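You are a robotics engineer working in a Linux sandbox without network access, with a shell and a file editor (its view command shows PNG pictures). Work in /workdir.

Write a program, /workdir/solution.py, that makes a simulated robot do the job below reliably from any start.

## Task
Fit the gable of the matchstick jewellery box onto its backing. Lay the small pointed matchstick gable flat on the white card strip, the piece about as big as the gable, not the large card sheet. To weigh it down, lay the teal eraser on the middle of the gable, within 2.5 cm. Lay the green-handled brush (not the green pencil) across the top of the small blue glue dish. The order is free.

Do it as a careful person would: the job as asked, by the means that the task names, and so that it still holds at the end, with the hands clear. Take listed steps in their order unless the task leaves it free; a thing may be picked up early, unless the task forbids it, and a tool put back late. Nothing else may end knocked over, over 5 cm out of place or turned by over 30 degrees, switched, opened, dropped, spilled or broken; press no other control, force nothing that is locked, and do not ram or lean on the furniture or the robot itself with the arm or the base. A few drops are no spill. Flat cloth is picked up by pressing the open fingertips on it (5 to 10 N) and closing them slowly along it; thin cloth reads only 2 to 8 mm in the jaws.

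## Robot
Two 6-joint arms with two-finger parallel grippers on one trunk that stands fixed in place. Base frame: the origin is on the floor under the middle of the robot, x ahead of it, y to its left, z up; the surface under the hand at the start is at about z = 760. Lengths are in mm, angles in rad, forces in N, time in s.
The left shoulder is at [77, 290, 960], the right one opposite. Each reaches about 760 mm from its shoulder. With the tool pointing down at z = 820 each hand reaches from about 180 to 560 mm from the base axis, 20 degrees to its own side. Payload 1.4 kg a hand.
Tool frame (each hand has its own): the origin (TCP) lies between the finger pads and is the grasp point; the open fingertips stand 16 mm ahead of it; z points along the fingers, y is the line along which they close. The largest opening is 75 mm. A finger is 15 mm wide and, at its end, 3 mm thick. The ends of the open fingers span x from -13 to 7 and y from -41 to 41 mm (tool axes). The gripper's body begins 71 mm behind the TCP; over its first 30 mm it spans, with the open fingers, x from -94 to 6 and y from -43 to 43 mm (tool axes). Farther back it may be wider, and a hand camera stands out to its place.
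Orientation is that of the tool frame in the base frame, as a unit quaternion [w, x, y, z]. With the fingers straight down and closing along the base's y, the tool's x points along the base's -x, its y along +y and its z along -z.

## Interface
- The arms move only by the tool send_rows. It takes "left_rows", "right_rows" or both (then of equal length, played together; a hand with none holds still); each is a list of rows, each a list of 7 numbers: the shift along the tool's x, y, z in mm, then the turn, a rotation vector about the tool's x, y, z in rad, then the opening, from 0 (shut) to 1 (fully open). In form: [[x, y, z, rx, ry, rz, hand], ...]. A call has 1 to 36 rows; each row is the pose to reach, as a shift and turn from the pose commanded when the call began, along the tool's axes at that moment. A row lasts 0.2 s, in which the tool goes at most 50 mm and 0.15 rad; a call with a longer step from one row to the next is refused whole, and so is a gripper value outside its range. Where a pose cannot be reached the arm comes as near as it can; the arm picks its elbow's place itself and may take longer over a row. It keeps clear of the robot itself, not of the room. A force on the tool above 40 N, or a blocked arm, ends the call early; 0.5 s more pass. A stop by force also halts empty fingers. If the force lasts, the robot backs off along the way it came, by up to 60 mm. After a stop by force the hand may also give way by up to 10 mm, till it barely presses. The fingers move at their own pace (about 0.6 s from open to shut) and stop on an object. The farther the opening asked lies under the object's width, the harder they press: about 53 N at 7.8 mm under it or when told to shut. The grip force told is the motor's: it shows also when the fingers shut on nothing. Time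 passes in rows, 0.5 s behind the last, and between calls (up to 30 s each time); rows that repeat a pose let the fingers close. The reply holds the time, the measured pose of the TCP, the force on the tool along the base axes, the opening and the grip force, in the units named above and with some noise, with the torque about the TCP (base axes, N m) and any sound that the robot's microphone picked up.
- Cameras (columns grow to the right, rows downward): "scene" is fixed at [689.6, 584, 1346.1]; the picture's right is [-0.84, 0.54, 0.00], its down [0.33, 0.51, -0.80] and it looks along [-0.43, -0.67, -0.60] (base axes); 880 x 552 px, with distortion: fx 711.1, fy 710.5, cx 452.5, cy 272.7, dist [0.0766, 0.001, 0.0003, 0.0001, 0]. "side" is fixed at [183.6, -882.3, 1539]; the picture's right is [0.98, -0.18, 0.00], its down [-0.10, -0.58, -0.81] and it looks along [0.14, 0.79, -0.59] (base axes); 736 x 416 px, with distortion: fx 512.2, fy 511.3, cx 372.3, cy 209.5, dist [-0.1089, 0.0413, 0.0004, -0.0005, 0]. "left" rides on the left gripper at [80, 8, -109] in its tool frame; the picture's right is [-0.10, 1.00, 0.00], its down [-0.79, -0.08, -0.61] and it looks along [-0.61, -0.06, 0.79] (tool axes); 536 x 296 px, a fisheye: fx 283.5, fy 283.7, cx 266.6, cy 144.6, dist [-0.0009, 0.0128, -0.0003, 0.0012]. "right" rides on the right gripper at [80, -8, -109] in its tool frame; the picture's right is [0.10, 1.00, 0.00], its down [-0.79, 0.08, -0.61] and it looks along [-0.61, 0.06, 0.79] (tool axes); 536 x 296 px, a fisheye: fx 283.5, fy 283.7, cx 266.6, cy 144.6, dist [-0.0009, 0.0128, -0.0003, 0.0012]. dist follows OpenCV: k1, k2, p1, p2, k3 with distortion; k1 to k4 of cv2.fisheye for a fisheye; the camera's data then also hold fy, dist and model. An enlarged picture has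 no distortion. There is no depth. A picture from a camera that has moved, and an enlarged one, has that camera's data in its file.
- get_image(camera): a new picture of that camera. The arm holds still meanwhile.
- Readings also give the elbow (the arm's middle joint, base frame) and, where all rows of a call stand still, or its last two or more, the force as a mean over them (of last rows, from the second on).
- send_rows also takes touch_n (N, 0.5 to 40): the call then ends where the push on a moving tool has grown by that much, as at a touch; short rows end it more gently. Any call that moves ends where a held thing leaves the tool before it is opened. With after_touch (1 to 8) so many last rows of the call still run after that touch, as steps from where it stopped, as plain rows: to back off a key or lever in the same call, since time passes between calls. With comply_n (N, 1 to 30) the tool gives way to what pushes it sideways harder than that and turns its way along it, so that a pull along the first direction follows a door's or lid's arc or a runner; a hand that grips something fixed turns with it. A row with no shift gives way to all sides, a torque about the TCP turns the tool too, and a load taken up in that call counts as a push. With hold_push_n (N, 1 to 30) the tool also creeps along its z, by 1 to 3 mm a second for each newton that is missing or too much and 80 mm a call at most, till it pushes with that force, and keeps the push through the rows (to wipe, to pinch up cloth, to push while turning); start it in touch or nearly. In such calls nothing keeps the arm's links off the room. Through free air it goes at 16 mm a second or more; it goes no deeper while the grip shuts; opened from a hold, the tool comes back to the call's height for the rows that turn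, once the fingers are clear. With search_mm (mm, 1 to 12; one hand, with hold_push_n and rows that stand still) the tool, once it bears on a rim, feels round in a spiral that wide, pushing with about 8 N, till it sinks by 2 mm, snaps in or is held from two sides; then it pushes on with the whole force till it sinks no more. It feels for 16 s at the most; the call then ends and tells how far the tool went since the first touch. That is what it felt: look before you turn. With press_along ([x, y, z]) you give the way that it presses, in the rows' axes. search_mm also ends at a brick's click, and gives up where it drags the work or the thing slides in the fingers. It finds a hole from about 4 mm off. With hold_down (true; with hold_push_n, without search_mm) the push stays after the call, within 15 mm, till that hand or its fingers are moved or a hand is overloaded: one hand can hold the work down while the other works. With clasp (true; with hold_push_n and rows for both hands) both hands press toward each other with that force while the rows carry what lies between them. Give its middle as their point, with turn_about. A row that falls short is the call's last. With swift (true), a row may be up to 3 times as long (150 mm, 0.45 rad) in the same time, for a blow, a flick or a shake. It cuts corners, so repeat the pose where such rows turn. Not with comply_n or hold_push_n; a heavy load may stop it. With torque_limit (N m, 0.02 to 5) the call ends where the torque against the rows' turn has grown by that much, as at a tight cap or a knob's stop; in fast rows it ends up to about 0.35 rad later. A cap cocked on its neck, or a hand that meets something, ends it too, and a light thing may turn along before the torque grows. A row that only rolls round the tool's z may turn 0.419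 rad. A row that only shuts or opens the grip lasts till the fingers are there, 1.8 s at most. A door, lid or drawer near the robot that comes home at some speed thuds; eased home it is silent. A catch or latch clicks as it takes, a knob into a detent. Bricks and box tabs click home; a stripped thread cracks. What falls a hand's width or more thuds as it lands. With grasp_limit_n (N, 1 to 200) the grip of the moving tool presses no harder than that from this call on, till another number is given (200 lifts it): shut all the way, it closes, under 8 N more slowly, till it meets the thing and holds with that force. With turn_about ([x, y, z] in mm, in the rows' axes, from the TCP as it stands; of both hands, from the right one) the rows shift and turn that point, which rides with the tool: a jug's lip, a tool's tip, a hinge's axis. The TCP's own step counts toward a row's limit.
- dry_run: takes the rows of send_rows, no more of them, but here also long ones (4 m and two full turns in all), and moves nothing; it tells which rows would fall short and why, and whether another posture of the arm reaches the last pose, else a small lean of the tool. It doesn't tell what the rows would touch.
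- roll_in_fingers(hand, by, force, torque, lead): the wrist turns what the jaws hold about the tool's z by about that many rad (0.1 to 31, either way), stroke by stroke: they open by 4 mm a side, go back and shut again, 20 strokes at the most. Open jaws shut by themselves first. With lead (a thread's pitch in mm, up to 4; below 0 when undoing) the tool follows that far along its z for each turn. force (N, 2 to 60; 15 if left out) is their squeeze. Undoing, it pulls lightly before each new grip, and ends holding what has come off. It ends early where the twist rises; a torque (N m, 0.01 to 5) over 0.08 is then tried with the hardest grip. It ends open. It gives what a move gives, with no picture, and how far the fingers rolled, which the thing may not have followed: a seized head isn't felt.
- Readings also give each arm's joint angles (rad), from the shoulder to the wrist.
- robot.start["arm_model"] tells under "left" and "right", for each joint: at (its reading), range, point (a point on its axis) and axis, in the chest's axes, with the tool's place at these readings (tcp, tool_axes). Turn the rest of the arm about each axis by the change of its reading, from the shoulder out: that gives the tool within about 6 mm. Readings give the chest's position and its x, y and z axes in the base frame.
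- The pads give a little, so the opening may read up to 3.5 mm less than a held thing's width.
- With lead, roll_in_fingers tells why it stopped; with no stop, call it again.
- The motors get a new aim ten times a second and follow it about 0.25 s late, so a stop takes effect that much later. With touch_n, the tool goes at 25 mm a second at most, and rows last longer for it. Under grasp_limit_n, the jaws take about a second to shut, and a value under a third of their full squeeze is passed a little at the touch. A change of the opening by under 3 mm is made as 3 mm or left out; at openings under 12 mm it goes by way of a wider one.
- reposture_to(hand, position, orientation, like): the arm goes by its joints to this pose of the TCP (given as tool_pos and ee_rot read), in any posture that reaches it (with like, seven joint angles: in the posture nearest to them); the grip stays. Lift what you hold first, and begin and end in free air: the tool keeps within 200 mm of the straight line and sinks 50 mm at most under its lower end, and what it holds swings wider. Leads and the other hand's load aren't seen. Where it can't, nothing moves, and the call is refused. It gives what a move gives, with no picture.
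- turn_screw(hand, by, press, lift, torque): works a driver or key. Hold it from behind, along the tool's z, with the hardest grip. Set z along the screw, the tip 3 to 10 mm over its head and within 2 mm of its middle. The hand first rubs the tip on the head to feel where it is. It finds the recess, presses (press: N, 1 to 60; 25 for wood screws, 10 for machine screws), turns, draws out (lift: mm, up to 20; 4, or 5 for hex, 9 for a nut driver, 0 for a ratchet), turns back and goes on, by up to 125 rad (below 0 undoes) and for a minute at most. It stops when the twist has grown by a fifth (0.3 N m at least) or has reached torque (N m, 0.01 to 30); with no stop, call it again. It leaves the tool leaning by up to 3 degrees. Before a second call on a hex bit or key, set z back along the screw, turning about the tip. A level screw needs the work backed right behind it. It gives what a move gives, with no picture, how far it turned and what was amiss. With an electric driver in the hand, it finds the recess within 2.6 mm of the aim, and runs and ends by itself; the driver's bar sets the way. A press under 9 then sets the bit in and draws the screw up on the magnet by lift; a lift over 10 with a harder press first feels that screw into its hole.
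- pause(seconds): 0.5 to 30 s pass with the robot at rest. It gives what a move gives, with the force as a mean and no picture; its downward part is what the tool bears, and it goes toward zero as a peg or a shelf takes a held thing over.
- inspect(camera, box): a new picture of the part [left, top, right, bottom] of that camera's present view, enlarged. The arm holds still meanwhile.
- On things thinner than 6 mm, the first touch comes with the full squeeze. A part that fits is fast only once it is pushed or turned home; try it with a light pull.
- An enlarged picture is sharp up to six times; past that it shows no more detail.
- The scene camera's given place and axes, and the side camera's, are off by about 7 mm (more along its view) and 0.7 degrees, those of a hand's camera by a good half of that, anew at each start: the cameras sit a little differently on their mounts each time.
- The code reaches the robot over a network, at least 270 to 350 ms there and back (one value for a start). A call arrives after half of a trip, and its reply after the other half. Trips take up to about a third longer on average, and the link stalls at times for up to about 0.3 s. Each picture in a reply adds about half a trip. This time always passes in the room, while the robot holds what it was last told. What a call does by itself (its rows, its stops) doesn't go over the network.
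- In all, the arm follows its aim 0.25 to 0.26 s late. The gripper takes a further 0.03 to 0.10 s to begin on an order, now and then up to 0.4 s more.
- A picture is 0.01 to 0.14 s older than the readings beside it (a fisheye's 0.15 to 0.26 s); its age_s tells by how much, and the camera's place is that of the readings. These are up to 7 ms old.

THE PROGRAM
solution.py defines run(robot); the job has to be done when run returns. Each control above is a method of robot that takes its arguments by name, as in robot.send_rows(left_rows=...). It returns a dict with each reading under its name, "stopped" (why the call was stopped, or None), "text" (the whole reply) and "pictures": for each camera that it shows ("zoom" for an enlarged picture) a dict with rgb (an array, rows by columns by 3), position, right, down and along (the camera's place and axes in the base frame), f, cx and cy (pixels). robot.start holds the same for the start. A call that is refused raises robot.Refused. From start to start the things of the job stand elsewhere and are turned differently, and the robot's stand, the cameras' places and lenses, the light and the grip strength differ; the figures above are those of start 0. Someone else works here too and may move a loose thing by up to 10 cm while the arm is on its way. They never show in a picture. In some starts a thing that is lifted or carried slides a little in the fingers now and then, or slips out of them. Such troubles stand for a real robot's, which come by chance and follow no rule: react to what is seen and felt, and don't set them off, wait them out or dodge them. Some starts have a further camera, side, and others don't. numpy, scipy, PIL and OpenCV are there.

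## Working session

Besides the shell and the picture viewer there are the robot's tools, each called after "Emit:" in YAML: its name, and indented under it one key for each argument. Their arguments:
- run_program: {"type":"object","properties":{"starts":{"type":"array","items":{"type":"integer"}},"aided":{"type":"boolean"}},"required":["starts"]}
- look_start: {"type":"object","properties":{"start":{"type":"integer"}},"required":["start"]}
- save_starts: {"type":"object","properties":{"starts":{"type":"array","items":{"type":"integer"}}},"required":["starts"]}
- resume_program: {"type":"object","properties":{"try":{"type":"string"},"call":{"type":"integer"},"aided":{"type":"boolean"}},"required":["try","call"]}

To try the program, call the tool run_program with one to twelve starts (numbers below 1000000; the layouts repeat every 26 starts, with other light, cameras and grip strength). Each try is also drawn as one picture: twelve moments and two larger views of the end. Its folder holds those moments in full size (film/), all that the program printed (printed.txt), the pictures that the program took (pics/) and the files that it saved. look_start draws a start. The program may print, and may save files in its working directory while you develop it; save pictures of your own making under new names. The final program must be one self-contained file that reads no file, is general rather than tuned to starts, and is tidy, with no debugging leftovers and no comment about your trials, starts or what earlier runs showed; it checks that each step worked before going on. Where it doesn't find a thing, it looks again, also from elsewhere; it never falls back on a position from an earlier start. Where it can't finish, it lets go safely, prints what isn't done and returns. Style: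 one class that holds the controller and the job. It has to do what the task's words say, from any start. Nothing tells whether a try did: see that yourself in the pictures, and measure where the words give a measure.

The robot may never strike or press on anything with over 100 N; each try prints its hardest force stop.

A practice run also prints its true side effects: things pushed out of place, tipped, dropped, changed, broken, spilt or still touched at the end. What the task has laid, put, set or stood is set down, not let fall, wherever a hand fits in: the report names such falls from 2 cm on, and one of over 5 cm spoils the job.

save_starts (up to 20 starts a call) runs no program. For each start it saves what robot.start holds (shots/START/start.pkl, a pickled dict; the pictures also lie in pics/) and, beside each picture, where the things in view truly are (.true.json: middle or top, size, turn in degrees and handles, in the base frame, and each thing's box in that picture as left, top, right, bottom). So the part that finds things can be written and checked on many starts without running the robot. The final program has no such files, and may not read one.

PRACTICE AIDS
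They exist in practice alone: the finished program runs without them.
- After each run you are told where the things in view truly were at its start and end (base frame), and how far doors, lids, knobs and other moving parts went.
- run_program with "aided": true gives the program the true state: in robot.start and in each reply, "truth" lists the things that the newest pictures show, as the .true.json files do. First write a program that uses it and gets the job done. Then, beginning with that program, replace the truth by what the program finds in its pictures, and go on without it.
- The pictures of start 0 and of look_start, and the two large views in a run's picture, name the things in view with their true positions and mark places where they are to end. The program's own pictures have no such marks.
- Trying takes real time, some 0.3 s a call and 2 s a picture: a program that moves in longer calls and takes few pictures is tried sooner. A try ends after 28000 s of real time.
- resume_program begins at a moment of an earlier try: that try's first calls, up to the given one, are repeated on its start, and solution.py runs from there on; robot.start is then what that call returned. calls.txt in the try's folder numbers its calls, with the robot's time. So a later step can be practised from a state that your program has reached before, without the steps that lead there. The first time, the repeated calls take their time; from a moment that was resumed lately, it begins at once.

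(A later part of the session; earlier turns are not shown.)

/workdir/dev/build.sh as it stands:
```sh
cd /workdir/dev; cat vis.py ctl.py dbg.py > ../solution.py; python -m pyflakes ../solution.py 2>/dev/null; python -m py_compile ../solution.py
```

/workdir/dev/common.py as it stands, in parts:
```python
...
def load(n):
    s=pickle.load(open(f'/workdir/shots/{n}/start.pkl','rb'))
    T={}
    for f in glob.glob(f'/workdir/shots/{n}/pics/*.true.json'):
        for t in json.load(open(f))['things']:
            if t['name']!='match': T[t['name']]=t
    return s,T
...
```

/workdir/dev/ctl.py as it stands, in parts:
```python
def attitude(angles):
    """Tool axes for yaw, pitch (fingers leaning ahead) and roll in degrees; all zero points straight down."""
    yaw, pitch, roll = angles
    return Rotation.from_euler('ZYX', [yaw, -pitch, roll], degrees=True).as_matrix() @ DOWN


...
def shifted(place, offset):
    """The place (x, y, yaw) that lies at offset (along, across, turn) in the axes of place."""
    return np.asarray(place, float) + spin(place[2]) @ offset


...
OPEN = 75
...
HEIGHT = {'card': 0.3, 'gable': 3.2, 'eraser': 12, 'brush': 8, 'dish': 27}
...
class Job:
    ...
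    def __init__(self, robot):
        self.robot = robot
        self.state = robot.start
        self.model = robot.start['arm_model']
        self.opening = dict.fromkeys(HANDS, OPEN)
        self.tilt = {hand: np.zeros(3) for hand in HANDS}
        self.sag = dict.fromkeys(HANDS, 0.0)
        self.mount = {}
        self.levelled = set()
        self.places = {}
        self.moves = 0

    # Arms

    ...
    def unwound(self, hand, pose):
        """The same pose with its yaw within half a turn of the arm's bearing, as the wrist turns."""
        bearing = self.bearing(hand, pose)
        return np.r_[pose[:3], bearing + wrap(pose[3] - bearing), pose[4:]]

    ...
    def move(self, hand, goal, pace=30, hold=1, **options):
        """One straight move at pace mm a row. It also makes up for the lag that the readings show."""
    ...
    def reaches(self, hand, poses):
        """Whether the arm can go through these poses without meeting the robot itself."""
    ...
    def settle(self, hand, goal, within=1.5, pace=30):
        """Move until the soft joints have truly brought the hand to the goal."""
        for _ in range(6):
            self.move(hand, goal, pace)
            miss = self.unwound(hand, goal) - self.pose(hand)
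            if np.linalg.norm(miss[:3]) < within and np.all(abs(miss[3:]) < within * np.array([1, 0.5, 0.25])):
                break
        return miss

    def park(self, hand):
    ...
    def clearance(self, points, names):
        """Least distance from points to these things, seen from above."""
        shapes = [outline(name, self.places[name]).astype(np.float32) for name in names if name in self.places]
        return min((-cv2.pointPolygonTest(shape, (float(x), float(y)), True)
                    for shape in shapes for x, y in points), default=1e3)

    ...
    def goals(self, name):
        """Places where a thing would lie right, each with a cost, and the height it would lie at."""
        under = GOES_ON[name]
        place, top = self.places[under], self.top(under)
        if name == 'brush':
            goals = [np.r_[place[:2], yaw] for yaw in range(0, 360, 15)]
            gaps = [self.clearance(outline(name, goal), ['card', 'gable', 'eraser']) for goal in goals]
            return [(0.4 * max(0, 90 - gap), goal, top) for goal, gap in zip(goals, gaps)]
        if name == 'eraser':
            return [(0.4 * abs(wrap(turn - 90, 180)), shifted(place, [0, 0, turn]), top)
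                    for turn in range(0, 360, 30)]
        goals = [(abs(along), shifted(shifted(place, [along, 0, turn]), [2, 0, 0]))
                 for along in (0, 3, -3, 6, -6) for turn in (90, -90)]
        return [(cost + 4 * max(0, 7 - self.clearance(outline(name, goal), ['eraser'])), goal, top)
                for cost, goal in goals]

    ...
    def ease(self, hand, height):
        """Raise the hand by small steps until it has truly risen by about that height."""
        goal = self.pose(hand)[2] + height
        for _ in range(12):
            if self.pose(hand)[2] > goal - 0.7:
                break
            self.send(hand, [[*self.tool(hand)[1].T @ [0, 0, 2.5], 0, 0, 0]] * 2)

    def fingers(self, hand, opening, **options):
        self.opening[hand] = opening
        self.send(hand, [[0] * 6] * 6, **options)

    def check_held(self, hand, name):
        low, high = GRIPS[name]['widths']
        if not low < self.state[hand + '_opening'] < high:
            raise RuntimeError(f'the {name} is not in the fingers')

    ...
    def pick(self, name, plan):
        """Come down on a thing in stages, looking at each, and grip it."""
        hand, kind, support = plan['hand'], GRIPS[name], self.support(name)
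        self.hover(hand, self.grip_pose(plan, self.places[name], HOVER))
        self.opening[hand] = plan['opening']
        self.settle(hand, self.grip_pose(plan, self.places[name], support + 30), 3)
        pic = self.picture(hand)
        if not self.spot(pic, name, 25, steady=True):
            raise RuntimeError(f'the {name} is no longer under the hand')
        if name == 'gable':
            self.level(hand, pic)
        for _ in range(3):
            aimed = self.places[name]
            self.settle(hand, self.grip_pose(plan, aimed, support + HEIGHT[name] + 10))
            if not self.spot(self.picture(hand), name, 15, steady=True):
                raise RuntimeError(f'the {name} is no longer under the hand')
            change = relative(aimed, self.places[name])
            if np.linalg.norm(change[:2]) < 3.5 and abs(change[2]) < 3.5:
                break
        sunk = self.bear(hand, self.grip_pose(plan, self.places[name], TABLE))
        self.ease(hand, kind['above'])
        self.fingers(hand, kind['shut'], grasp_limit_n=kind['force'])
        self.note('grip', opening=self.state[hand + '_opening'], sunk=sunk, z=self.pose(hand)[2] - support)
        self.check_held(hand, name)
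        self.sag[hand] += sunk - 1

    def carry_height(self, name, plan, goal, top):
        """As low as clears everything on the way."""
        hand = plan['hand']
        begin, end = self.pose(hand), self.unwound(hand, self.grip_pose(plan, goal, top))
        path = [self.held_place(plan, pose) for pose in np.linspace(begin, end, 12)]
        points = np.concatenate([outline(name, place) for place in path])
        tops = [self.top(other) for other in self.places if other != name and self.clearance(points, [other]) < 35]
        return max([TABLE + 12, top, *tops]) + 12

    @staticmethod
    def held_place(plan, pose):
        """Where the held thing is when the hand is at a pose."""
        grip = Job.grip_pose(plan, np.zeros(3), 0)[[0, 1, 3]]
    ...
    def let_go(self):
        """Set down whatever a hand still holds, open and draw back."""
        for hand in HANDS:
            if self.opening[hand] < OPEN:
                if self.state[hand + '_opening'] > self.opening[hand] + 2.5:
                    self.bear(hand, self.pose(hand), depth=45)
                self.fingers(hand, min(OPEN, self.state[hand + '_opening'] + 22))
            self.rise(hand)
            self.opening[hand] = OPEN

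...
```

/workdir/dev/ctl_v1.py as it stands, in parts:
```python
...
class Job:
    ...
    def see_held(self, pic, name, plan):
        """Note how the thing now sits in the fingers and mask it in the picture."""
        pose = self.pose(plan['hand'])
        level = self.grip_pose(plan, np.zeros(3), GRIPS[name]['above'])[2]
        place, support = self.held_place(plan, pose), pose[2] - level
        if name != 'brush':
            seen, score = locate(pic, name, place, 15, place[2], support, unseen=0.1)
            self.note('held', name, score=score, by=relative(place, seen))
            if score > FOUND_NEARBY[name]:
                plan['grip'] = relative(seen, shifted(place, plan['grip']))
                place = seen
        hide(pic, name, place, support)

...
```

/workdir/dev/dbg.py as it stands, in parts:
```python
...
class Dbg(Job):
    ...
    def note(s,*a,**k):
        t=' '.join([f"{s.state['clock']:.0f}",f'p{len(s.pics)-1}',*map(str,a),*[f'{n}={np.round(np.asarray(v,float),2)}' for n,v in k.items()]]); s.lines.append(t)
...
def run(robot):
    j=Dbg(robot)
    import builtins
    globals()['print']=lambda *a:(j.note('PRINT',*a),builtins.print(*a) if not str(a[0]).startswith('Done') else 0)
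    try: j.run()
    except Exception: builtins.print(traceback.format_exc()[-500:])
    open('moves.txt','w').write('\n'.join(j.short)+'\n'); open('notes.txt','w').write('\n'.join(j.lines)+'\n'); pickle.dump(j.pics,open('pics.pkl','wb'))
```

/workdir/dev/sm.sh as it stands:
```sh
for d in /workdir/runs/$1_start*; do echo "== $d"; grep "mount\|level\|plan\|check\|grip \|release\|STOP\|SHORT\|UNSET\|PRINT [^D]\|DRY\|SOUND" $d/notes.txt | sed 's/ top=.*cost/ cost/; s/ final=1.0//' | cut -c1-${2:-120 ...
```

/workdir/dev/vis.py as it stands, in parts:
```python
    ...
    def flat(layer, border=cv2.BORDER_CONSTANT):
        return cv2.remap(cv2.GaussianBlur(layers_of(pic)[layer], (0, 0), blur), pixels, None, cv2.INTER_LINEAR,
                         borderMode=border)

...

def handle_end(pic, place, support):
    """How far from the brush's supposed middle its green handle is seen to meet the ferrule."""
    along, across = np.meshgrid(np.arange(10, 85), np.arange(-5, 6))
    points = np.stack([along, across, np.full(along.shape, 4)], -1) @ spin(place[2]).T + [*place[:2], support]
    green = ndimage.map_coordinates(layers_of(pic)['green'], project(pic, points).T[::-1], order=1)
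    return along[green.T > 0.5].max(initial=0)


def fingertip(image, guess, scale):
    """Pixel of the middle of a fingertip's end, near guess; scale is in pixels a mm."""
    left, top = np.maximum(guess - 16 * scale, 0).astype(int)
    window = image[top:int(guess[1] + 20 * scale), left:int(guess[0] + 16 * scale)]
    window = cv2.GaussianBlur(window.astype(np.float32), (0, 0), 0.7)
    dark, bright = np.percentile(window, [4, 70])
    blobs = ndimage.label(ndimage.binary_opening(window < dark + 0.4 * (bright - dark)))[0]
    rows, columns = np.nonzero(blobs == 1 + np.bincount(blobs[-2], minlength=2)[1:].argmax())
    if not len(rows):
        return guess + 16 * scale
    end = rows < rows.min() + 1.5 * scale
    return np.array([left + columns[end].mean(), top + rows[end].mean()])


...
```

View /workdir/dev/a.png

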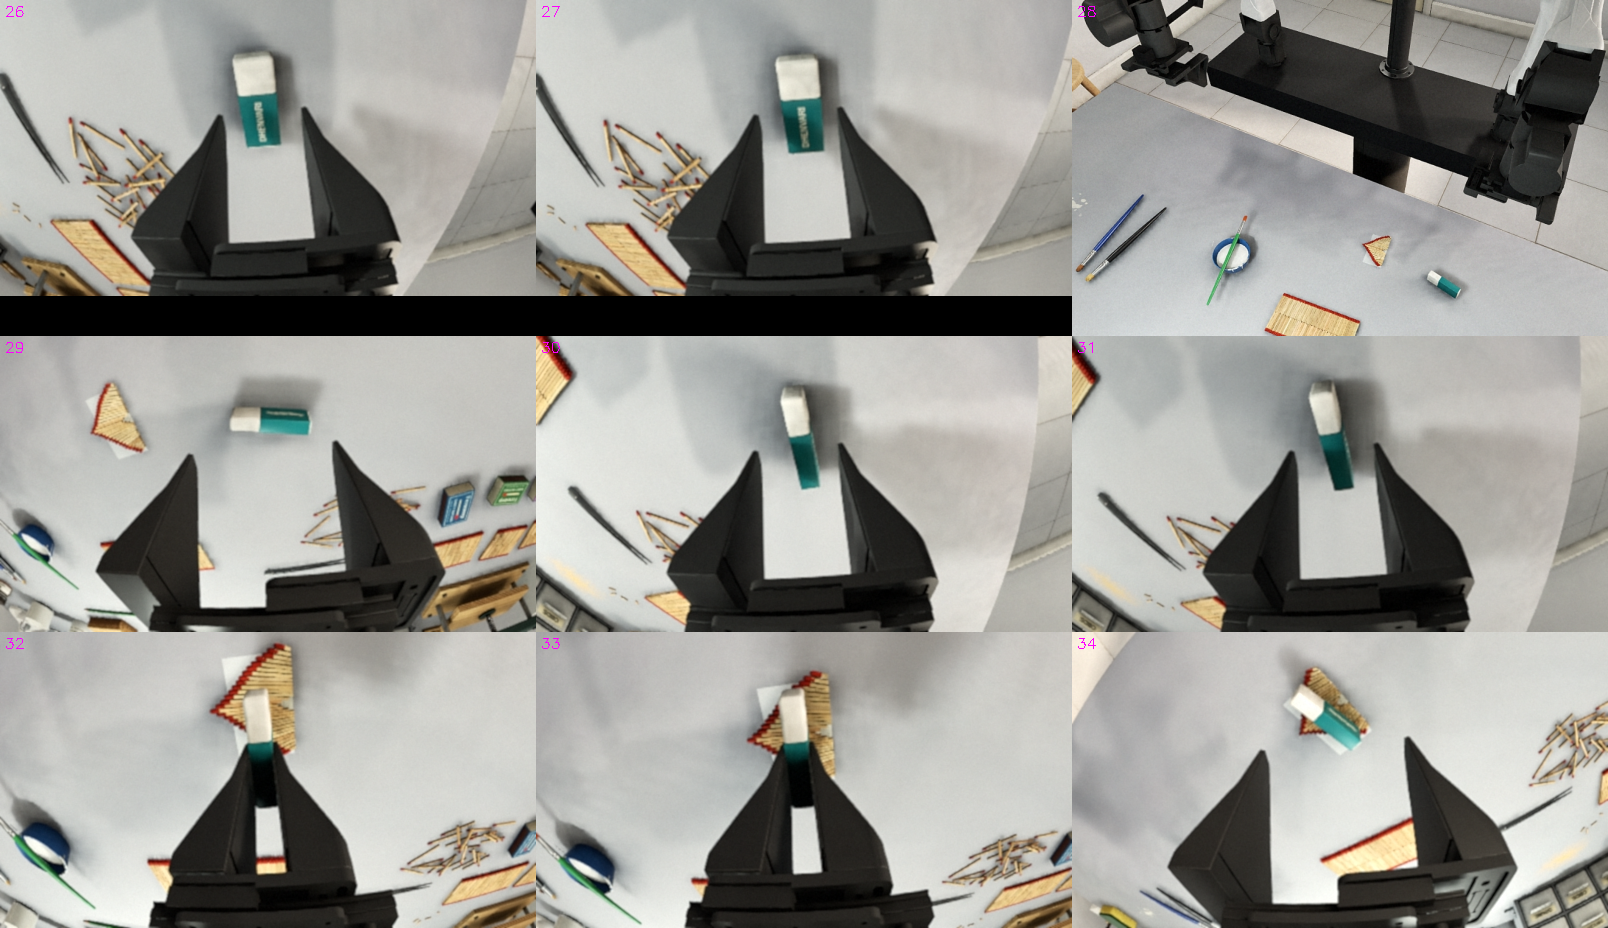

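```bash
cd /workdir/runs; for s in 70 72 73 74 76; do echo "== $s"; grep "bear\|held\|release\|check\|grip \|STOP\|PRINT [^D]\|plan" 017_start$s/notes.txt | sed 's/ top=.*//' | cut -c1-110; done
```

```text
== 70
16 p8 plan brush right grip=[4. 0. 0.] opening=28.0 pitch=0.0 cost=3.36 goal=[ 535. -181.  120.]
51 p13 bear before=11.76 now=[ 0.8 -0.2  5.  -0. ] force=2.4
53 p13 bear before=4.96 now=[ 0.9 -0.4  4.5  0. ] force=5.1
57 p13 grip opening=7.0 sunk=-4.46 z=4.36
65 p14 held brush end=42.0
73 p15 held brush end=42.0
77 p15 bear before=2.7 now=[ 0.9 -0.1 -4.4 -0.1] force=3.3
78 p15 bear before=-4.4 now=[ 0.8 -0.1 -4.7 -0. ] force=6.5
80 p15 release sunk=4.7 at=[ 1.  -0.1 -4.5]
90 p16 check brush offset=[  13.6    6.3 -162. ]
94 p16 plan gable left grip=[ 5.8  0.9 90. ] opening=64.0 pitch=0.0 cost=0.52 goal=[407.2  97.  -84. ]
105 p19 PRINT gable: the gable is no longer under the hand
113 p20 plan gable left grip=[ 5.8  0.9 90. ] opening=64.0 pitch=0.0 cost=0.54 goal=[407.2  97.  -84. ]
135 p25 bear before=2.57 now=[-0.2  0.7 -1.2 -0.2] force=7.1
136 p25 bear before=-1.23 now=[-0.4 -0.  -1.4 -0.3] force=7.8
141 p25 grip opening=49.6 sunk=1.43 z=-0.93
149 p26 held gable score=0.89 by=[-1.1 -0.9  0. ]
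152 p27 held gable score=0.9 by=[0.7 1.4 1. ]
159 p28 held gable score=0.9 by=[0. 0. 0.]
163 p28 bear before=-1.4 now=[ 1.6 -1.6 -3.2 -0.4] force=4.8
165 p28 bear before=-3.2 now=[ 1.9 -1.3 -3.3 -0.3] force=7.7
172 p28 release sunk=3.3 at=[ 1.4 -1.   0.7]
178 p29 check gable offset=[  2.7  -5.3 -90. ]
178 p29 plan eraser left grip=[  0.   0. 180.] opening=42.0 pitch=0.0 cost=2.55 goal=[402.2  73.  186. ]
200 p32 bear before=4.4 now=[-0.3  0.3  4.1  0.1] force=6.5
201 p32 bear before=4.1 now=[-0.3 -0.1  3.8  0. ] force=6.8
215 p32 grip opening=21.5 sunk=-3.8 z=10.7
227 p33 held eraser score=0.71 by=[ 4.  -0.4 -3. ]
233 p34 held eraser score=0.69 by=[-1.5  0.2  0. ]
237 p34 bear before=2.2 now=[ 0.2  0.1 -4.6  0.1] force=4.0
239 p34 bear before=-4.6 now=[ 0.3  0.2 -5.1  0.1] force=4.8
240 p34 release sunk=5.1 at=[ 0.2  0.2 -0.4]
248 p35 check eraser offset=[  2.1   1.3 -88. ]
256 p36 check brush offset=[   9.6   10.2 -137. ]
264 p37 check gable offset=[  1.7  -5.2 -91. ]
266 p38 check eraser offset=[  3.2   1.7 -88. ]
== 72
16 p8 plan brush right grip=[  4.   0. 180.] opening=28.0 pitch=0.0 cost=0.18 goal=[464. -97. 135.]
30 p11 plan brush right grip=[4. 0. 0.] opening=28.0 pitch=0.0 cost=0.21 goal=[464. -97. 135.]
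40 p13 PRINT brush: the brush is no longer under the hand
52 p14 plan brush right grip=[  4.   0. 180.] opening=28.0 pitch=0.0 cost=0.18 goal=[464. -97. 135.]
57 p15 plan brush right grip=[  4.   0. 180.] opening=28.0 pitch=0.0 cost=0.21 goal=[464. -97. 150.]
77 p18 bear before=-0.07 now=[-0.7  0.5 -5.2  0.2] force=5.8
78 p18 bear before=-5.17 now=[-0.2  0.3 -5.3  0.2] force=6.0
83 p18 grip opening=7.0 sunk=5.27 z=-5.06
92 p19 held brush end=43.0
94 p20 held brush end=43.0
99 p21 held brush end=44.0
103 p21 bear before=5.8 now=[-0.8  0.5 -1.4 -0.3] force=2.5
104 p21 bear before=-1.4 now=[-0.2 -0.3 -2.  -0.3] force=4.0
106 p21 release sunk=2.0 at=[-0.3  0.1 -1.9]
114 p22 check brush offset=[   2.     2.5 -108. ]
118 p22 plan gable left grip=[ 5.8  0.9 90. ] opening=64.0 pitch=0.0 cost=2.07 goal=[331.2 146.  -84. ]
136 p27 bear before=-0.22 now=[-0.3 -0.6 -0.4 -0.3] force=6.5
138 p27 bear before=-0.42 now=[-0.3 -0.7 -0.4 -0.3] force=6.8
142 p27 grip opening=49.7 sunk=0.42 z=-0.43
152 p28 held gable score=0.89 by=[-0.6 -0.4  1. ]
156 p29 held gable score=0.89 by=[0. 0. 0.]
164 p30 held gable score=0.9 by=[-0.1 -1.  -1. ]
168 p30 bear before=4.9 now=[ 1.2 -0.8 -0.4 -0.6] force=4.8
170 p30 bear before=-0.4 now=[ 1.2 -0.6 -0.5 -0.5] force=6.9
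178 p30 release sunk=0.5 at=[-2.9  1.5  0.7]
184 p31 check gable offset=[ -0.8  -0.4 -90. ]
184 p31 plan eraser left grip=[  0.   0. 180.] opening=42.0 pitch=0.0 cost=2.55 goal=[346.2 150.5 186. ]
203 p34 bear before=0.0 now=[ 0.2 -0.2 -2.8  0.5] force=5.8
205 p34 bear before=-2.8 now=[ 0.2 -0.3 -2.8  0.4] force=6.9
217 p34 grip opening=21.4 sunk=2.8 z=5.31
226 p35 held eraser score=0.68 by=[0.2 1.5 1. ]
235 p36 held eraser score=0.64 by=[-1.8 -3.9  2. ]
240 p36 bear before=5.2 now=[2.3 0.1 4.4 0.4] force=5.9
241 p36 bear before=4.4 now=[2.2 0.1 4.3 0.4] force=6.7
242 p36 release sunk=-4.3 at=[2.2 0.1 9. ]
248 p37 check eraser offset=[  2.9   4.8 -92. ]
255 p38 check brush offset=[  1.7   3.7 -84. ]
265 p42 check eraser offset=[  2.9   4.3 -93. ]
== 73
16 p9 plan brush right grip=[4. 0. 0.] opening=28.0 pitch=0.0 cost=0.48 goal=[ 505. -143.  105.]
34 p13 PRINT brush: the brush is no longer under the hand
43 p14 plan brush right grip=[4. 0. 0.] opening=28.0 pitch=0.0 cost=0.66 goal=[ 505. -143.  105.]
60 p17 bear before=-0.01 now=[ 0.5 -0.1 -3.   0.2] force=6.3
61 p17 bear before=-3.01 now=[ 0.4  0.3 -3.   0.2] force=7.6
66 p17 grip opening=7.1 sunk=3.02 z=-2.81
74 p18 held brush end=56.0
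76 p19 held brush end=55.0
80 p20 held brush end=55.0
84 p20 bear before=8.2 now=[-1.6 -1.4 -0.5 -0. ] force=2.5
86 p20 bear before=-0.5 now=[-1.5 -1.1 -0.8 -0. ] force=5.5
87 p20 release sunk=0.8 at=[-1.4 -1.2 -0.6]
97 p21 check brush offset=[  -4.6   -7.1 -153. ]
101 p21 plan gable left grip=[ 5.8  0.9 90. ] opening=64.0 pitch=0.0 cost=3.01 goal=[341.2  75.  -83. ]
124 p26 bear before=11.17 now=[-2.1  4.  -0.  -0.5] force=2.9
126 p26 bear before=-0.02 now=[-2.1  3.9 -0.4 -0.3] force=4.9
130 p26 grip opening=49.6 sunk=0.42 z=-0.62
137 p26 STOP stopped in row 10 (left hand): the held thing left the tool; the commanded pose is now the measur
143 p26 PRINT gable: the gable is not in the fingers
150 p27 plan gable left grip=[ 5.8  0.9 90. ] opening=64.0 pitch=0.0 cost=2.07 goal=[341.2  75.  -83. ]
155 p28 plan gable left grip=[ 5.8  0.9 90. ] opening=64.0 pitch=0.0 cost=2.13 goal=[341.2  75.  -83. ]
174 p33 bear before=0.34 now=[-1.5  1.6  0.  -0.2] force=5.3
176 p33 bear before=0.04 now=[-1.4  1.7 -0.1 -0.2] force=6.5
180 p33 grip opening=49.8 sunk=0.15 z=-0.25
189 p34 held gable score=0.88 by=[-0.8  1.6  1. ]
192 p35 held gable score=0.88 by=[0. 0. 0.]
198 p36 held gable score=0.88 by=[0. 0. 1.]
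202 p36 bear before=-0.11 now=[-0.4  0.8 -4.4  0.4] force=4.9
203 p36 bear before=-4.41 now=[-0.5  0.5 -4.5  0.4] force=6.7
211 p36 release sunk=4.51 at=[-3.2  2.1  0.9]
217 p37 check gable offset=[ -5.9  -0.7 -92. ]
217 p37 plan eraser left grip=[0. 0. 0.] opening=42.0 pitch=0.0 cost=2.82 goal=[343.1  98.8   3. ]
236 p40 bear before=0.7 now=[ 1.7 -1.   0.3  0.2] force=5.1
237 p40 bear before=0.3 now=[ 1.5 -1.   0.2  0.2] force=6.7
252 p40 grip opening=21.4 sunk=-0.2 z=6.3
259 p40 STOP stopped in row 5 (left hand): the held thing left the tool; the commanded pose is now the measure
264 p40 PRINT eraser: the eraser is not in the fingers
276 p42 check eraser offset=[-19.6  45.8  34. ]
276 p42 plan eraser left grip=[0. 0. 0.] opening=42.0 pitch=0.0 cost=1.68 goal=[343.1 100.3   4. ]
292 p45 bear before=2.5 now=[ 1.1 -0.8  2.1  0.2] force=5.4
294 p45 bear before=2.1 now=[ 1.  -0.9  2.1  0.1] force=7.2
308 p45 grip opening=21.2 sunk=-2.1 z=8.52
316 p46 held eraser score=0.66 by=[ 0.  0. -1.]
320 p47 held eraser score=0.66 by=[ 0.  0. -1.]
324 p47 bear before=1.3 now=[ 0.3 -0.2 -1.5 -0.2] force=6.0
326 p47 bear before=-1.5 now=[ 0.3 -0.2 -1.5 -0.2] force=6.4
327 p47 release sunk=1.5 at=[ 0.3 -0.1  3.2]
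334 p48 check eraser offset=[-0.9  4.  93. ]
340 p49 check brush offset=[  -0.5   -7.8 -129. ]
353 p53 check eraser offset=[-0.8  5.  92. ]
== 74
15 p8 plan brush right grip=[4. 0. 0.] opening=28.0 pitch=20.0 cost=8.88 goal=[ 560. -168.    0.]
40 p13 bear before=2.56 now=[ 2.6  1.4  1.1 -0. ] force=6.1
41 p13 bear before=1.09 now=[ 2.6  1.   1.1 -0.2] force=8.4
46 p13 grip opening=7.0 sunk=-1.13 z=3.02
54 p14 held brush end=44.0
56 p15 held brush end=43.0
60 p16 held brush end=47.0
64 p16 bear before=7.69 now=[ 1.5  1.6  0.4 -0.1] force=2.8
65 p16 bear before=0.42 now=[ 2.   1.1 -0.6 -0.2] force=3.7
67 p16 release sunk=0.55 at=[ 1.9  1.2 -0.3]
75 p17 check brush offset=[  1.9  -1.6 102. ]
78 p17 plan gable left grip=[ 5.8  0.9 90. ] opening=64.0 pitch=0.0 cost=1.35 goal=[395.2  46.  -84. ]
100 p22 bear before=0.32 now=[ 1.2  0.5 -0.1  0.2] force=5.3
102 p22 bear before=-0.08 now=[ 0.7 -0.2 -0.3  0.1] force=6.6
106 p22 grip opening=49.7 sunk=0.28 z=-0.18
114 p23 held gable score=0.89 by=[-1.1 -1.4  1. ]
121 p24 held gable score=0.89 by=[0. 0. 1.]
125 p24 bear before=-1.1 now=[ 0.5 -0.4 -2.7  0.7] force=4.8
126 p24 bear before=-2.7 now=[ 0.3 -0.8 -2.9  0.6] force=5.7
134 p24 release sunk=2.9 at=[-0.2  0.4  0.6]
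140 p25 check gable offset=[ -0.4  -3.  -93. ]
140 p25 plan eraser left grip=[0. 0. 0.] opening=42.0 pitch=0.0 cost=2.91 goal=[401.2  52.    8. ]
158 p28 bear before=3.2 now=[ 2.3 -1.8 -0.4 -0. ] force=6.2
160 p28 bear before=-0.4 now=[ 2.1 -1.9 -0.7 -0. ] force=7.3
173 p28 grip opening=21.3 sunk=0.7 z=5.1
183 p29 held eraser score=0.64 by=[ 5.  -0.7 -1. ]
190 p30 held eraser score=0.67 by=[0. 0. 1.]
194 p30 bear before=-0.2 now=[ 0.4 -0.4 -0.8  0.2] force=4.8
195 p30 bear before=-0.8 now=[ 0.4 -0.3 -1.3  0.3] force=5.7
196 p30 release sunk=1.3 at=[ 0.4 -0.3  3.4]
204 p31 check eraser offset=[-2.3  1.8 92. ]
211 p32 check brush offset=[  2.9  -2.2 126. ]
222 p36 check eraser offset=[-1.7  2.3 92. ]
== 76
15 p8 plan brush right grip=[  4.   0. 180.] opening=28.0 pitch=30.0 cost=9.24 goal=[ 593. -150.  225.]
29 p11 plan brush right grip=[  4.   0. 180.] opening=28.0 pitch=30.0 cost=9.3 goal=[ 593. -150.  225.]
50 p14 bear before=2.15 now=[ 1.  -0.1  1.4 -0.3] force=7.8
51 p14 bear before=1.37 now=[ 1.  -0.   1.4 -0.5] force=9.5
56 p14 grip opening=6.9 sunk=-1.38 z=4.64
65 p15 held brush end=49.0
71 p16 held brush end=49.0
75 p17 held brush end=49.0
79 p17 bear before=8.09 now=[2.1 0.2 0.6 0.2] force=1.2
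81 p17 bear before=0.63 now=[ 4.8  1.1 -0.2  0.6] force=4.1
82 p17 release sunk=0.22 at=[ 4.8  1.2 -0. ]
89 p18 check brush offset=[ -1.9   4.2 -33. ]
93 p18 plan gable left grip=[  5.8   0.9 270. ] opening=64.0 pitch=0.0 cost=0.06 goal=[407.8  92.   97. ]
111 p23 bear before=1.93 now=[ 0.1 -0.3  0.2 -0.1] force=5.4
113 p23 bear before=0.23 now=[ 0.1 -0.3  0.1 -0.1] force=6.6
117 p23 grip opening=49.7 sunk=-0.13 z=-0.07
124 p24 held gable score=0.88 by=[-1.4  0.7  0. ]
128 p25 held gable score=0.89 by=[0.6 1.  1. ]
131 p26 held gable score=0.88 by=[0. 0. 0.]
141 p27 held gable score=0.89 by=[ 0.  0. -1.]
145 p27 bear before=7.0 now=[-3.2  0.9 -1.9 -0.4] force=3.7
147 p27 bear before=-1.9 now=[-2.4  0.4 -2.3 -0.4] force=4.9
156 p27 release sunk=2.3 at=[-3.5  1.9  1.2]
162 p28 check gable offset=[-4.5  7.4 90. ]
162 p28 plan eraser left grip=[  0.   0. 180.] opening=42.0 pitch=0.0 cost=2.61 goal=[395.8 105.  185. ]
186 p31 bear before=3.5 now=[-0.8  0.3 -1.6  0.2] force=6.1
188 p31 bear before=-1.6 now=[-0.9 -0.2 -1.7  0.1] force=7.2
201 p31 grip opening=21.4 sunk=1.7 z=4.9
210 p32 held eraser score=0.73 by=[-1.   0.1  2. ]
222 p33 held eraser score=0.77 by=[ 2.5 -0.2 -2. ]
226 p33 bear before=7.0 now=[ 1.9 -1.1  1.5 -0.5] force=4.4
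228 p33 bear before=1.49 now=[ 2.3 -1.5  0.1 -0.5] force=6.8
229 p33 bear before=0.1 now=[ 2.3 -1.6 -0.  -0.6] force=7.0
230 p33 release sunk=0.01 at=[ 2.3 -1.4  4.6]
238 p34 check eraser offset=[-1.2 -1.9 89. ]
246 p35 check brush offset=[-3.5  3.  -9. ]
253 p36 check gable offset=[-3.2  8.4 88. ]
255 p37 check eraser offset=[-1.1 -1.4 87. ]
```

```bash
cd /workdir/dev; cp ctl.py ctl_v2.py; cp vis.py vis_v2.py; python - <<'E'
import re
v=open('vis.py').read()
a=v.index('def handle_end'); b=v.index('def fingertip')
v=v[:a]+v[b:]
open('vis.py','w').write(v)
c=open('ctl.py').read()
def rep(a,b):
    global c
    assert c.count(a)==1,a
    c=c.replace(a,b)
rep("[along, 0, turn]), [2, 0, 0]))","[along, 0, turn]), [-2.5, 0, 0]))")
rep("""        if name == 'brush':
            self.note('held', name, end=handle_end(pic, place, support))
        else:
""","""        if name != 'brush':
""")
rep("""            self.move(hand, goal, pace)
            miss = self.unwound(hand, goal) - self.pose(hand)
            if np.linalg.norm(miss[:3]) < within and np.all(abs(miss[3:]) < within * np.array([1, 0.5, 0.25])):
                break
        return miss
""","""            stopped = self.move(hand, goal, pace)['stopped']
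            miss = abs(self.unwound(hand, goal) - self.pose(hand))
            if stopped or np.linalg.norm(miss[:3]) < within and np.all(miss[3:] * [1, 2, 4] < within):
                break
        return miss
""")
rep("""        if not low < self.state[hand + '_opening'] < high:
""","""        if self.state['stopped'] or not low < self.state[hand + '_opening'] < high:
""")
rep("""        self.check_held(hand, name)
        self.sag[hand] += sunk - 1
""","""        self.check_held(hand, name)
        self.sag[hand] += sunk - 1
        if name == 'eraser' and self.state[hand + '_opening'] < HEIGHT[name] + 4:
            self.tip_over(hand)
            raise RuntimeError('the eraser stood on its narrow side')

    def tip_over(self, hand):
        \"\"\"Let go of a thing that stands on edge and push it flat with one finger, toward the freer side.\"\"\"
        self.fingers(hand, 30)
        self.ease(hand, 9)
        pose = self.pose(hand)
        ends = [shifted(pose[[0, 1, 3]], [0, across, 0])[:2] for across in (24, -24)]
        end = max(ends, key=lambda end: self.clearance([end], ['brush', 'dish', 'gable']))
        self.settle(hand, np.r_[end, pose[2:]], 4, pace=4)
""")
rep("""            if self.opening[hand] < OPEN:
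                if self.state""","""            if self.opening[hand] < OPEN:
                self.fingers(hand, self.opening[hand])
                if self.state""")
open('ctl.py','w').write(c)
d=open('dbg.py').read()
d=d.replace("    j=Dbg(robot)\n","""    if 'arm_model' not in robot.start:
        s0=pickle.load(open('/workdir/shots/RESUME/start.pkl','rb'))
        robot.start.update({k:s0[k] for k in s0 if k not in robot.start or k=='pictures'})
    j=Dbg(robot)
""")
open('dbg.py','w').write(d)
E
sh build.sh; grep -n "" ../runs/017_start68/calls.txt | awk 'NR>=118 && NR<=150' | cut -c1-110; ls ../shots | tr '\n' ' '
```

```text
118:118 163.4 s send_rows
119:119 163.8 s get_image
120:120 165.4 s send_rows
121:121 166.6 s send_rows
122:122 166.9 s get_image
123:123 169.9 s send_rows
124:124 171.6 s send_rows
125:125 173.3 s send_rows
126:126 174.6 s send_rows
127:127 175.8 s send_rows
128:128 177.1 s send_rows
129:129 178.4 s send_rows
130:130 179.6 s send_rows
131:131 180.9 s send_rows
132:132 182.2 s send_rows
133:133 183.5 s send_rows
134:134 187.3 s send_rows
135:135 189.0 s send_rows
136:136 190.3 s send_rows
137:137 192.8 s send_rows
138:138 195.7 s send_rows
139:139 198.9 s send_rows
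140:140 201.2 s send_rows
141:141 202.7 s send_rows
142:142 205.5 s send_rows
143:143 205.9 s get_image
144:144 206.8 s dry_run
145:145 207.2 s dry_run
146:146 209.3 s send_rows
147:147 209.7 s get_image
148:148 210.3 s dry_run
149:149 213.8 s send_rows
150:150 215.1 s send_rows
0 1 10 11 12 13 14 15 16 17 18 19 2 20 21 22 23 24 25 26 27 28 29 3 30 31 32 33 34 35 36 37 38 39 4 5 6 7 8 9 
```

Emit:
save_starts:
  starts: [68]

```text
shots/68: start.pkl, pics/000_scene.true.json, pics/000_right.true.json, pics/000_left.true.json, pics/000_side.true.json
```

```bash
cd /workdir/dev; sed -i 's#shots/RESUME/#shots/68/#' dbg.py; sh build.sh
```

```text
(no output)
```

Emit:
resume_program:
  try: "017_start68"
  call: 141

```text
start 68: the program ran to its end; ended at 551 s after 206 calls; force stops 0; side effects: none; picture: runs/019_start68/film.png
truly, at the start (base frame, mm): matchstick gable middle [289.0, 61.0, 762.0], turned -127.0 degrees; card strip middle [400.0, 150.0, 760.0], its own corners [[364.0, 164.0, 760.0], [369.0, 127.0, 760.0], [436.0, 135.0, 760.0], [432.0, 172.0, 760.0]], 100% lying open; eraser middle [433.0, 310.0, 766.0], turned -90.0 degrees; glue brush middle [341.0, -64.0, 764.0], turned -158.0 degrees; glue dish middle [544.0, -90.0, 773.0], turned 169.0 degrees; match middle [516.0, 351.0, 761.0], turned -66.0 degrees; match middle [530.0, 340.0, 761.0], turned -71.0 degrees; match middle [526.0, 356.0, 764.0], turned 33.0 degrees; match middle [556.0, 324.0, 761.0], turned -43.0 degrees; match middle [536.0, 368.0, 761.0], turned 113.0 degrees; match middle [521.0, 386.0, 761.0], turned -92.0 degrees; match middle [536.0, 373.0, 764.0], turned 7.0 degrees; long matchstick panel middle [588.0, 112.0, 763.0], turned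 -90.0 degrees; match middle [574.0, 340.0, 761.0], turned 106.0 degrees; match middle [587.0, 324.0, 761.0], turned -114.0 degrees; match middle [578.0, 347.0, 764.0], turned 84.0 degrees
truly, at the end (base frame, mm): matchstick gable middle [394.0, 147.0, 762.0], turned -95.0 degrees; card strip middle [400.0, 150.0, 760.0], its own corners [[364.0, 165.0, 760.0], [368.0, 128.0, 760.0], [436.0, 136.0, 760.0], [432.0, 173.0, 760.0]], 100% lying open; eraser middle [415.0, 291.0, 771.0], turned -101.0 degrees; glue brush middle [554.0, -88.0, 790.0], turned -165.0 degrees; glue dish middle [544.0, -90.0, 773.0], turned 169.0 degrees; match middle [516.0, 351.0, 761.0], turned -66.0 degrees; match middle [526.0, 356.0, 764.0], turned 33.0 degrees; match middle [521.0, 386.0, 761.0], turned -92.0 degrees; match middle [530.0, 340.0, 761.0], turned -71.0 degrees; match middle [516.0, 426.0, 761.0], turned -88.0 degrees; match middle [536.0, 368.0, 761.0], turned 113.0 degrees; match middle [536.0, 373.0, 764.0], turned 7.0 degrees; match middle [533.0, 401.0, 761.0], turned -79.0 degrees; match middle [536.0, 415.0, 764.0], turned 65.0 degrees; match middle [535.0, 424.0, 764.0], turned 64.0 degrees; match middle [552.0, 387.0, 761.0], turned 91.0 degrees
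truly, parts that move: tweezer leg turns from 0 (shut) to 4 (open) degrees: -0 at the start, -0 to -0 on the way, -0 at the end
gable: cannot see the card
gable: cannot see the card
gable: cannot see the card
gable: cannot see the card
gable: cannot see the card
gable: cannot see the card
gable: cannot see the card
gable: cannot see the card
NOT done: the gable on the card.
NOT done: the eraser on the gable.
```

```bash
cd /workdir/dev; ls ../runs | tail -4; python - <<'E'
d=open('dbg.py').read()
if 'SEED' not in d:
    d=d.replace("    j=Dbg(robot)\n","    j=Dbg(robot)\n    if robot.start['clock']>5: j.places['card']=np.array([400.,150,7]) # SEED\n")
open('dbg.py','w').write(d)
E
sh build.sh; tail -16 dbg.py | cut -c1-160; grep -n "tip_over" ctl.py
```

```text
017_start73
017_start74
017_start76
019_start68
        r=super().move(hand,goal,pace,hold,**o)
        if hold: s.short.append(f"{s.state['clock']:.0f} {hand[0]} z{goal[2]-TABLE:.0f} miss {s.pose(hand)-s.unwound(hand,goal)} F {np.array(s.state[hand+'_wris
        return r
    def picture(s,c,box=None):
        p=super().picture(c,box); s.pics.append({k:v for k,v in p.items() if k!='layers'}); return p
def run(robot):
    if 'arm_model' not in robot.start:
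        s0=pickle.load(open('/workdir/shots/68/start.pkl','rb'))
        robot.start.update({k:s0[k] for k in s0 if k not in robot.start or k=='pictures'})
    j=Dbg(robot)
    if robot.start['clock']>5: j.places['card']=np.array([400.,150,7]) # SEED
    import builtins
    globals()['print']=lambda *a:(j.note('PRINT',*a),builtins.print(*a) if not str(a[0]).startswith('Done') else 0)
    try: j.run()
    except Exception: builtins.print(traceback.format_exc()[-500:])
    open('moves.txt','w').write('\n'.join(j.short)+'\n'); open('notes.txt','w').write('\n'.join(j.lines)+'\n'); pickle.dump(j.pics,open('pics.pkl','wb'))
531:            self.tip_over(hand)
534:    def tip_over(self, hand):
```

Emit:
resume_program:
  try: "017_start68"
  call: 141

```text
start 68: the program ran to its end; ended at 728 s after 340 calls; force stops 0; side effects: none; picture: runs/020_start68/film.png
truly, at the start (base frame, mm): matchstick gable middle [289.0, 61.0, 762.0], turned -127.0 degrees; card strip middle [400.0, 150.0, 760.0], its own corners [[364.0, 164.0, 760.0], [369.0, 127.0, 760.0], [436.0, 135.0, 760.0], [432.0, 172.0, 760.0]], 100% lying open; eraser middle [433.0, 310.0, 766.0], turned -90.0 degrees; glue brush middle [341.0, -64.0, 764.0], turned -158.0 degrees; glue dish middle [544.0, -90.0, 773.0], turned 169.0 degrees; match middle [516.0, 351.0, 761.0], turned -66.0 degrees; match middle [530.0, 340.0, 761.0], turned -71.0 degrees; match middle [526.0, 356.0, 764.0], turned 33.0 degrees; match middle [556.0, 324.0, 761.0], turned -43.0 degrees; match middle [536.0, 368.0, 761.0], turned 113.0 degrees; match middle [521.0, 386.0, 761.0], turned -92.0 degrees; match middle [536.0, 373.0, 764.0], turned 7.0 degrees; long matchstick panel middle [588.0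, 112.0, 763.0], turned -90.0 degrees; match middle [574.0, 340.0, 761.0], turned 106.0 degrees; match middle [587.0, 324.0, 761.0], turned -114.0 degrees; match middle [578.0, 347.0, 764.0], turned 84.0 degrees
truly, at the end (base frame, mm): matchstick gable middle [394.0, 147.0, 762.0], turned -95.0 degrees; card strip middle [400.0, 150.0, 760.0], its own corners [[364.0, 165.0, 760.0], [368.0, 128.0, 760.0], [436.0, 136.0, 760.0], [432.0, 173.0, 760.0]], 100% lying open; eraser middle [324.0, 361.0, 771.0], turned -154.0 degrees; glue brush middle [554.0, -88.0, 790.0], turned -165.0 degrees; glue dish middle [544.0, -90.0, 773.0], turned 169.0 degrees; match middle [516.0, 351.0, 761.0], turned -66.0 degrees; match middle [526.0, 356.0, 764.0], turned 33.0 degrees; match middle [521.0, 386.0, 761.0], turned -92.0 degrees; match middle [530.0, 340.0, 761.0], turned -71.0 degrees; match middle [516.0, 426.0, 761.0], turned -88.0 degrees; match middle [536.0, 368.0, 761.0], turned 113.0 degrees; match middle [536.0, 373.0, 764.0], turned 7.0 degrees; match middle [533.0, 401.0, 761.0], turned -79.0 degrees; match middle [536.0, 415.0, 764.0], turned 65.0 degrees; match middle [535.0, 424.0, 764.0], turned 64.0 degrees; match middle [552.0, 387.0, 761.0], turned 91.0 degrees
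truly, parts that move: tweezer leg turns from 0 (shut) to 4 (open) degrees: -0 at the start, -0 to -0 on the way, -0 at the end
eraser: the eraser stood on its narrow side
eraser: the eraser stood on its narrow side
eraser: the eraser stood on its narrow side
eraser: the eraser stood on its narrow side
eraser: the eraser stood on its narrow side
eraser: the eraser stood on its narrow side
eraser: the eraser stood on its narrow side
NOT done: the eraser on the gable.
```

```bash
cd /workdir/dev; grep "eraser\|grip \|STOP\|UNSET" ../runs/020_start68/notes.txt | sed 's/ top=.*//' | cut -c1-110 | head -24; grep -n " l z1[0-9] " ../runs/020_start68/moves.txt | head -8 | cut -c1-110; ls ../runs/020_start68/film
```

```text
221 p8 find eraser score=0.71 place=[419. 283. 257.]
265 p17 plan eraser left grip=[  0.   0. 180.] opening=42.0 pitch=0.0 cost=2.13 goal=[398.  137.5 546. ]
272 p20 spot eraser 130 score=0.78 by=[-7.6 -2.8 -2. ]
280 p21 spot eraser 25 score=0.55 by=[-5.3 -1.4 -6. ]
283 p22 spot eraser 15 score=0.6 by=[0. 0. 2.]
304 p22 grip opening=11.2 sunk=0.37 z=6.33
316 p22 PRINT eraser: the eraser stood on its narrow side
328 p23 find eraser score=0.6 place=[395. 294. 251.]
328 p23 plan eraser left grip=[  0.   0. 180.] opening=42.0 pitch=0.0 cost=1.93 goal=[394.1 140.3 186.5]
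332 p24 spot eraser 130 score=0.78 by=[-5.  -0.7 -2. ]
341 p25 spot eraser 25 score=0.54 by=[-6.1 -0.8 -9. ]
346 p26 spot eraser 15 score=0.57 by=[0.4 0.2 3. ]
366 p26 grip opening=11.2 sunk=1.2 z=4.0
378 p26 PRINT eraser: the eraser stood on its narrow side
389 p27 find eraser score=0.53 place=[378. 305. 231.]
392 p28 find eraser score=0.17 place=[ 571. -138.  106.]
395 p29 find eraser score=0.69 place=[379. 302. 238.]
395 p29 plan eraser left grip=[  0.   0. 180.] opening=42.0 pitch=0.0 cost=1.54 goal=[394.1 140.3 186.5]
399 p30 spot eraser 130 score=0.78 by=[-6.2 -5.1  5. ]
405 p31 spot eraser 25 score=0.54 by=[-6.  -1.4 -8. ]
409 p32 spot eraser 15 score=0.54 by=[0. 0. 0.]
429 p32 grip opening=11.2 sunk=1.6 z=3.81
441 p32 PRINT eraser: the eraser stood on its narrow side
452 p33 find eraser score=0.52 place=[360. 316. 227.]
33:315 l z15 miss [ 3.6 -1.   3.8 -0.1  0.1 -0.2] F [ 5.7  1.2 -1.5] q [-133  489 1997  630 1560 1103]
34:316 l z15 miss [ 0.2 -0.   0.6  0.1  0.2 -0.5] F [ 3.  -0.4 -2.3] q [-136  485 2019  609 1560 1100]
47:377 l z15 miss [ 3.9 -1.7  2.  -0.   0.1 -0.1] F [ 3.7 -0.6 -0.5] q [-162  454 2058  597 1560  941]
48:378 l z15 miss [-0.   1.  -0.1  0.1  0.3 -0.1] F [ 3.8 -0.7 -2.5] q [-171  450 2075  585 1560  932]
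60:440 l z15 miss [ 3.4 -0.3  3.  -0.   0.2  0. ] F [ 2.9 -0.4 -1.1] q [-206  435 2089  593 1559  752]
61:441 l z15 miss [-0.1  0.9 -0.4  0.2  0.1 -0.1] F [ 3.5  0.7 -1.6] q [-211  435 2108  576 1559  747]
77:506 l z14 miss [ 3.  -1.6  3.  -0.   0.2 -0.1] F [ 1.1 -0.2 -0.6] q [-223  396 2150  562 1562  737]
78:508 l z14 miss [ 0.2  0.2  0.3 -0.   0.2 -0.1] F [ 3.1 -0.4 -0.7] q [-230  396 2164  548 1562  730]
00_201s.png
01_225s.png
02_252s.png
03_296s.png
04_329s.png
05_368s.png
06_412s.png
07_458s.png
08_510s.png
09_598s.png
10_667s.png
11_728s.png
```

```bash
cd /workdir/dev; python - <<'E'
c=open('ctl.py').read()
a=c.index("        if name == 'eraser' and self.state[hand + '_opening'] < HEIGHT[name] + 4:")
b=c.index("    def carry_height")
c=c[:a]+'''        if name == 'eraser' and self.state[hand + '_opening'] < HEIGHT[name] + 4 and not self.tipped:
            self.tip_over(hand)

    def tip_over(self, hand):
        """Roll the eraser, held on its narrow side, over its lower edge and leave it to lie flat."""
        pose = self.pose(hand)
        for roll in (45, -45):
            rolled = np.r_[shifted(pose[[0, 1, 3]], [0, -roll / 4.5, 0])[:2], pose[2] + 9, pose[3:5], roll]
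            drawn_back = np.r_[rolled[:3] - 50 * attitude(rolled[3:])[:, 2], rolled[3:]]
            if self.clearance([drawn_back[:2]], ['dish', 'brush']) > 60 and self.reaches(hand, [rolled, drawn_back]):
                self.tipped = True
                self.fingers(hand, 30)
                self.ease(hand, 6)
                self.fingers(hand, 0)
                self.settle(hand, rolled, 4, pace=15)
                self.fingers(hand, 22)
                self.move(hand, drawn_back, pace=8)
                raise RuntimeError('the eraser stood on its narrow side')

'''+c[b:]
if 'self.tipped = False' not in c:
    c=c.replace("        self.moves = 0\n","        self.moves = 0\n        self.tipped = False\n")
open('ctl.py','w').write(c)
E
sh build.sh
```

```text
(no output)
```

Emit:
resume_program:
  try: "017_start68"
  call: 141

```text
start 68: the program ran to its end; ended at 479 s after 181 calls; force stops 0; side effects: none; picture: runs/021_start68/film.png
truly, at the start (base frame, mm): matchstick gable middle [289.0, 61.0, 762.0], turned -127.0 degrees; card strip middle [400.0, 150.0, 760.0], its own corners [[364.0, 164.0, 760.0], [369.0, 127.0, 760.0], [436.0, 135.0, 760.0], [432.0, 172.0, 760.0]], 100% lying open; eraser middle [433.0, 310.0, 766.0], turned -90.0 degrees; glue brush middle [341.0, -64.0, 764.0], turned -158.0 degrees; glue dish middle [544.0, -90.0, 773.0], turned 169.0 degrees; match middle [516.0, 351.0, 761.0], turned -66.0 degrees; match middle [530.0, 340.0, 761.0], turned -71.0 degrees; match middle [526.0, 356.0, 764.0], turned 33.0 degrees; match middle [556.0, 324.0, 761.0], turned -43.0 degrees; match middle [536.0, 368.0, 761.0], turned 113.0 degrees; match middle [521.0, 386.0, 761.0], turned -92.0 degrees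; match middle [536.0, 373.0, 764.0], turned 7.0 degrees; long matchstick panel middle [588.0, 112.0, 763.0], turned -90.0 degrees; match middle [574.0, 340.0, 761.0], turned 106.0 degrees; match middle [587.0, 324.0, 761.0], turned -114.0 degrees; match middle [578.0, 347.0, 764.0], turned 84.0 degrees
truly, at the end (base frame, mm): matchstick gable middle [392.0, 140.0, 762.0], turned -103.0 degrees; card strip middle [397.0, 146.0, 760.0], its own corners [[362.0, 162.0, 760.0], [364.0, 125.0, 760.0], [432.0, 130.0, 760.0], [430.0, 167.0, 760.0]], 100% lying open; eraser middle [395.0, 145.0, 769.0], turned -180.0 degrees; glue brush middle [554.0, -88.0, 790.0], turned -165.0 degrees; glue dish middle [544.0, -90.0, 773.0], turned 169.0 degrees; match middle [516.0, 351.0, 761.0], turned -66.0 degrees; match middle [526.0, 356.0, 764.0], turned 33.0 degrees; match middle [521.0, 386.0, 761.0], turned -92.0 degrees; match middle [530.0, 340.0, 761.0], turned -71.0 degrees; match middle [516.0, 426.0, 761.0], turned -88.0 degrees; match middle [536.0, 368.0, 761.0], turned 113.0 degrees; match middle [536.0, 373.0, 764.0], turned 7.0 degrees; match middle [533.0, 401.0, 761.0], turned -79.0 degrees; match middle [536.0, 415.0, 764.0], turned 65.0 degrees; match middle [535.0, 424.0, 764.0], turned 64.0 degrees; match middle [552.0, 387.0, 761.0], turned 91.0 degrees
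truly, parts that move: tweezer leg turns from 0 (shut) to 4 (open) degrees: -0 at the start, -0 to -0 on the way, -0 at the end
eraser: the eraser stood on its narrow side
eraser: the eraser is not in the fingers
```

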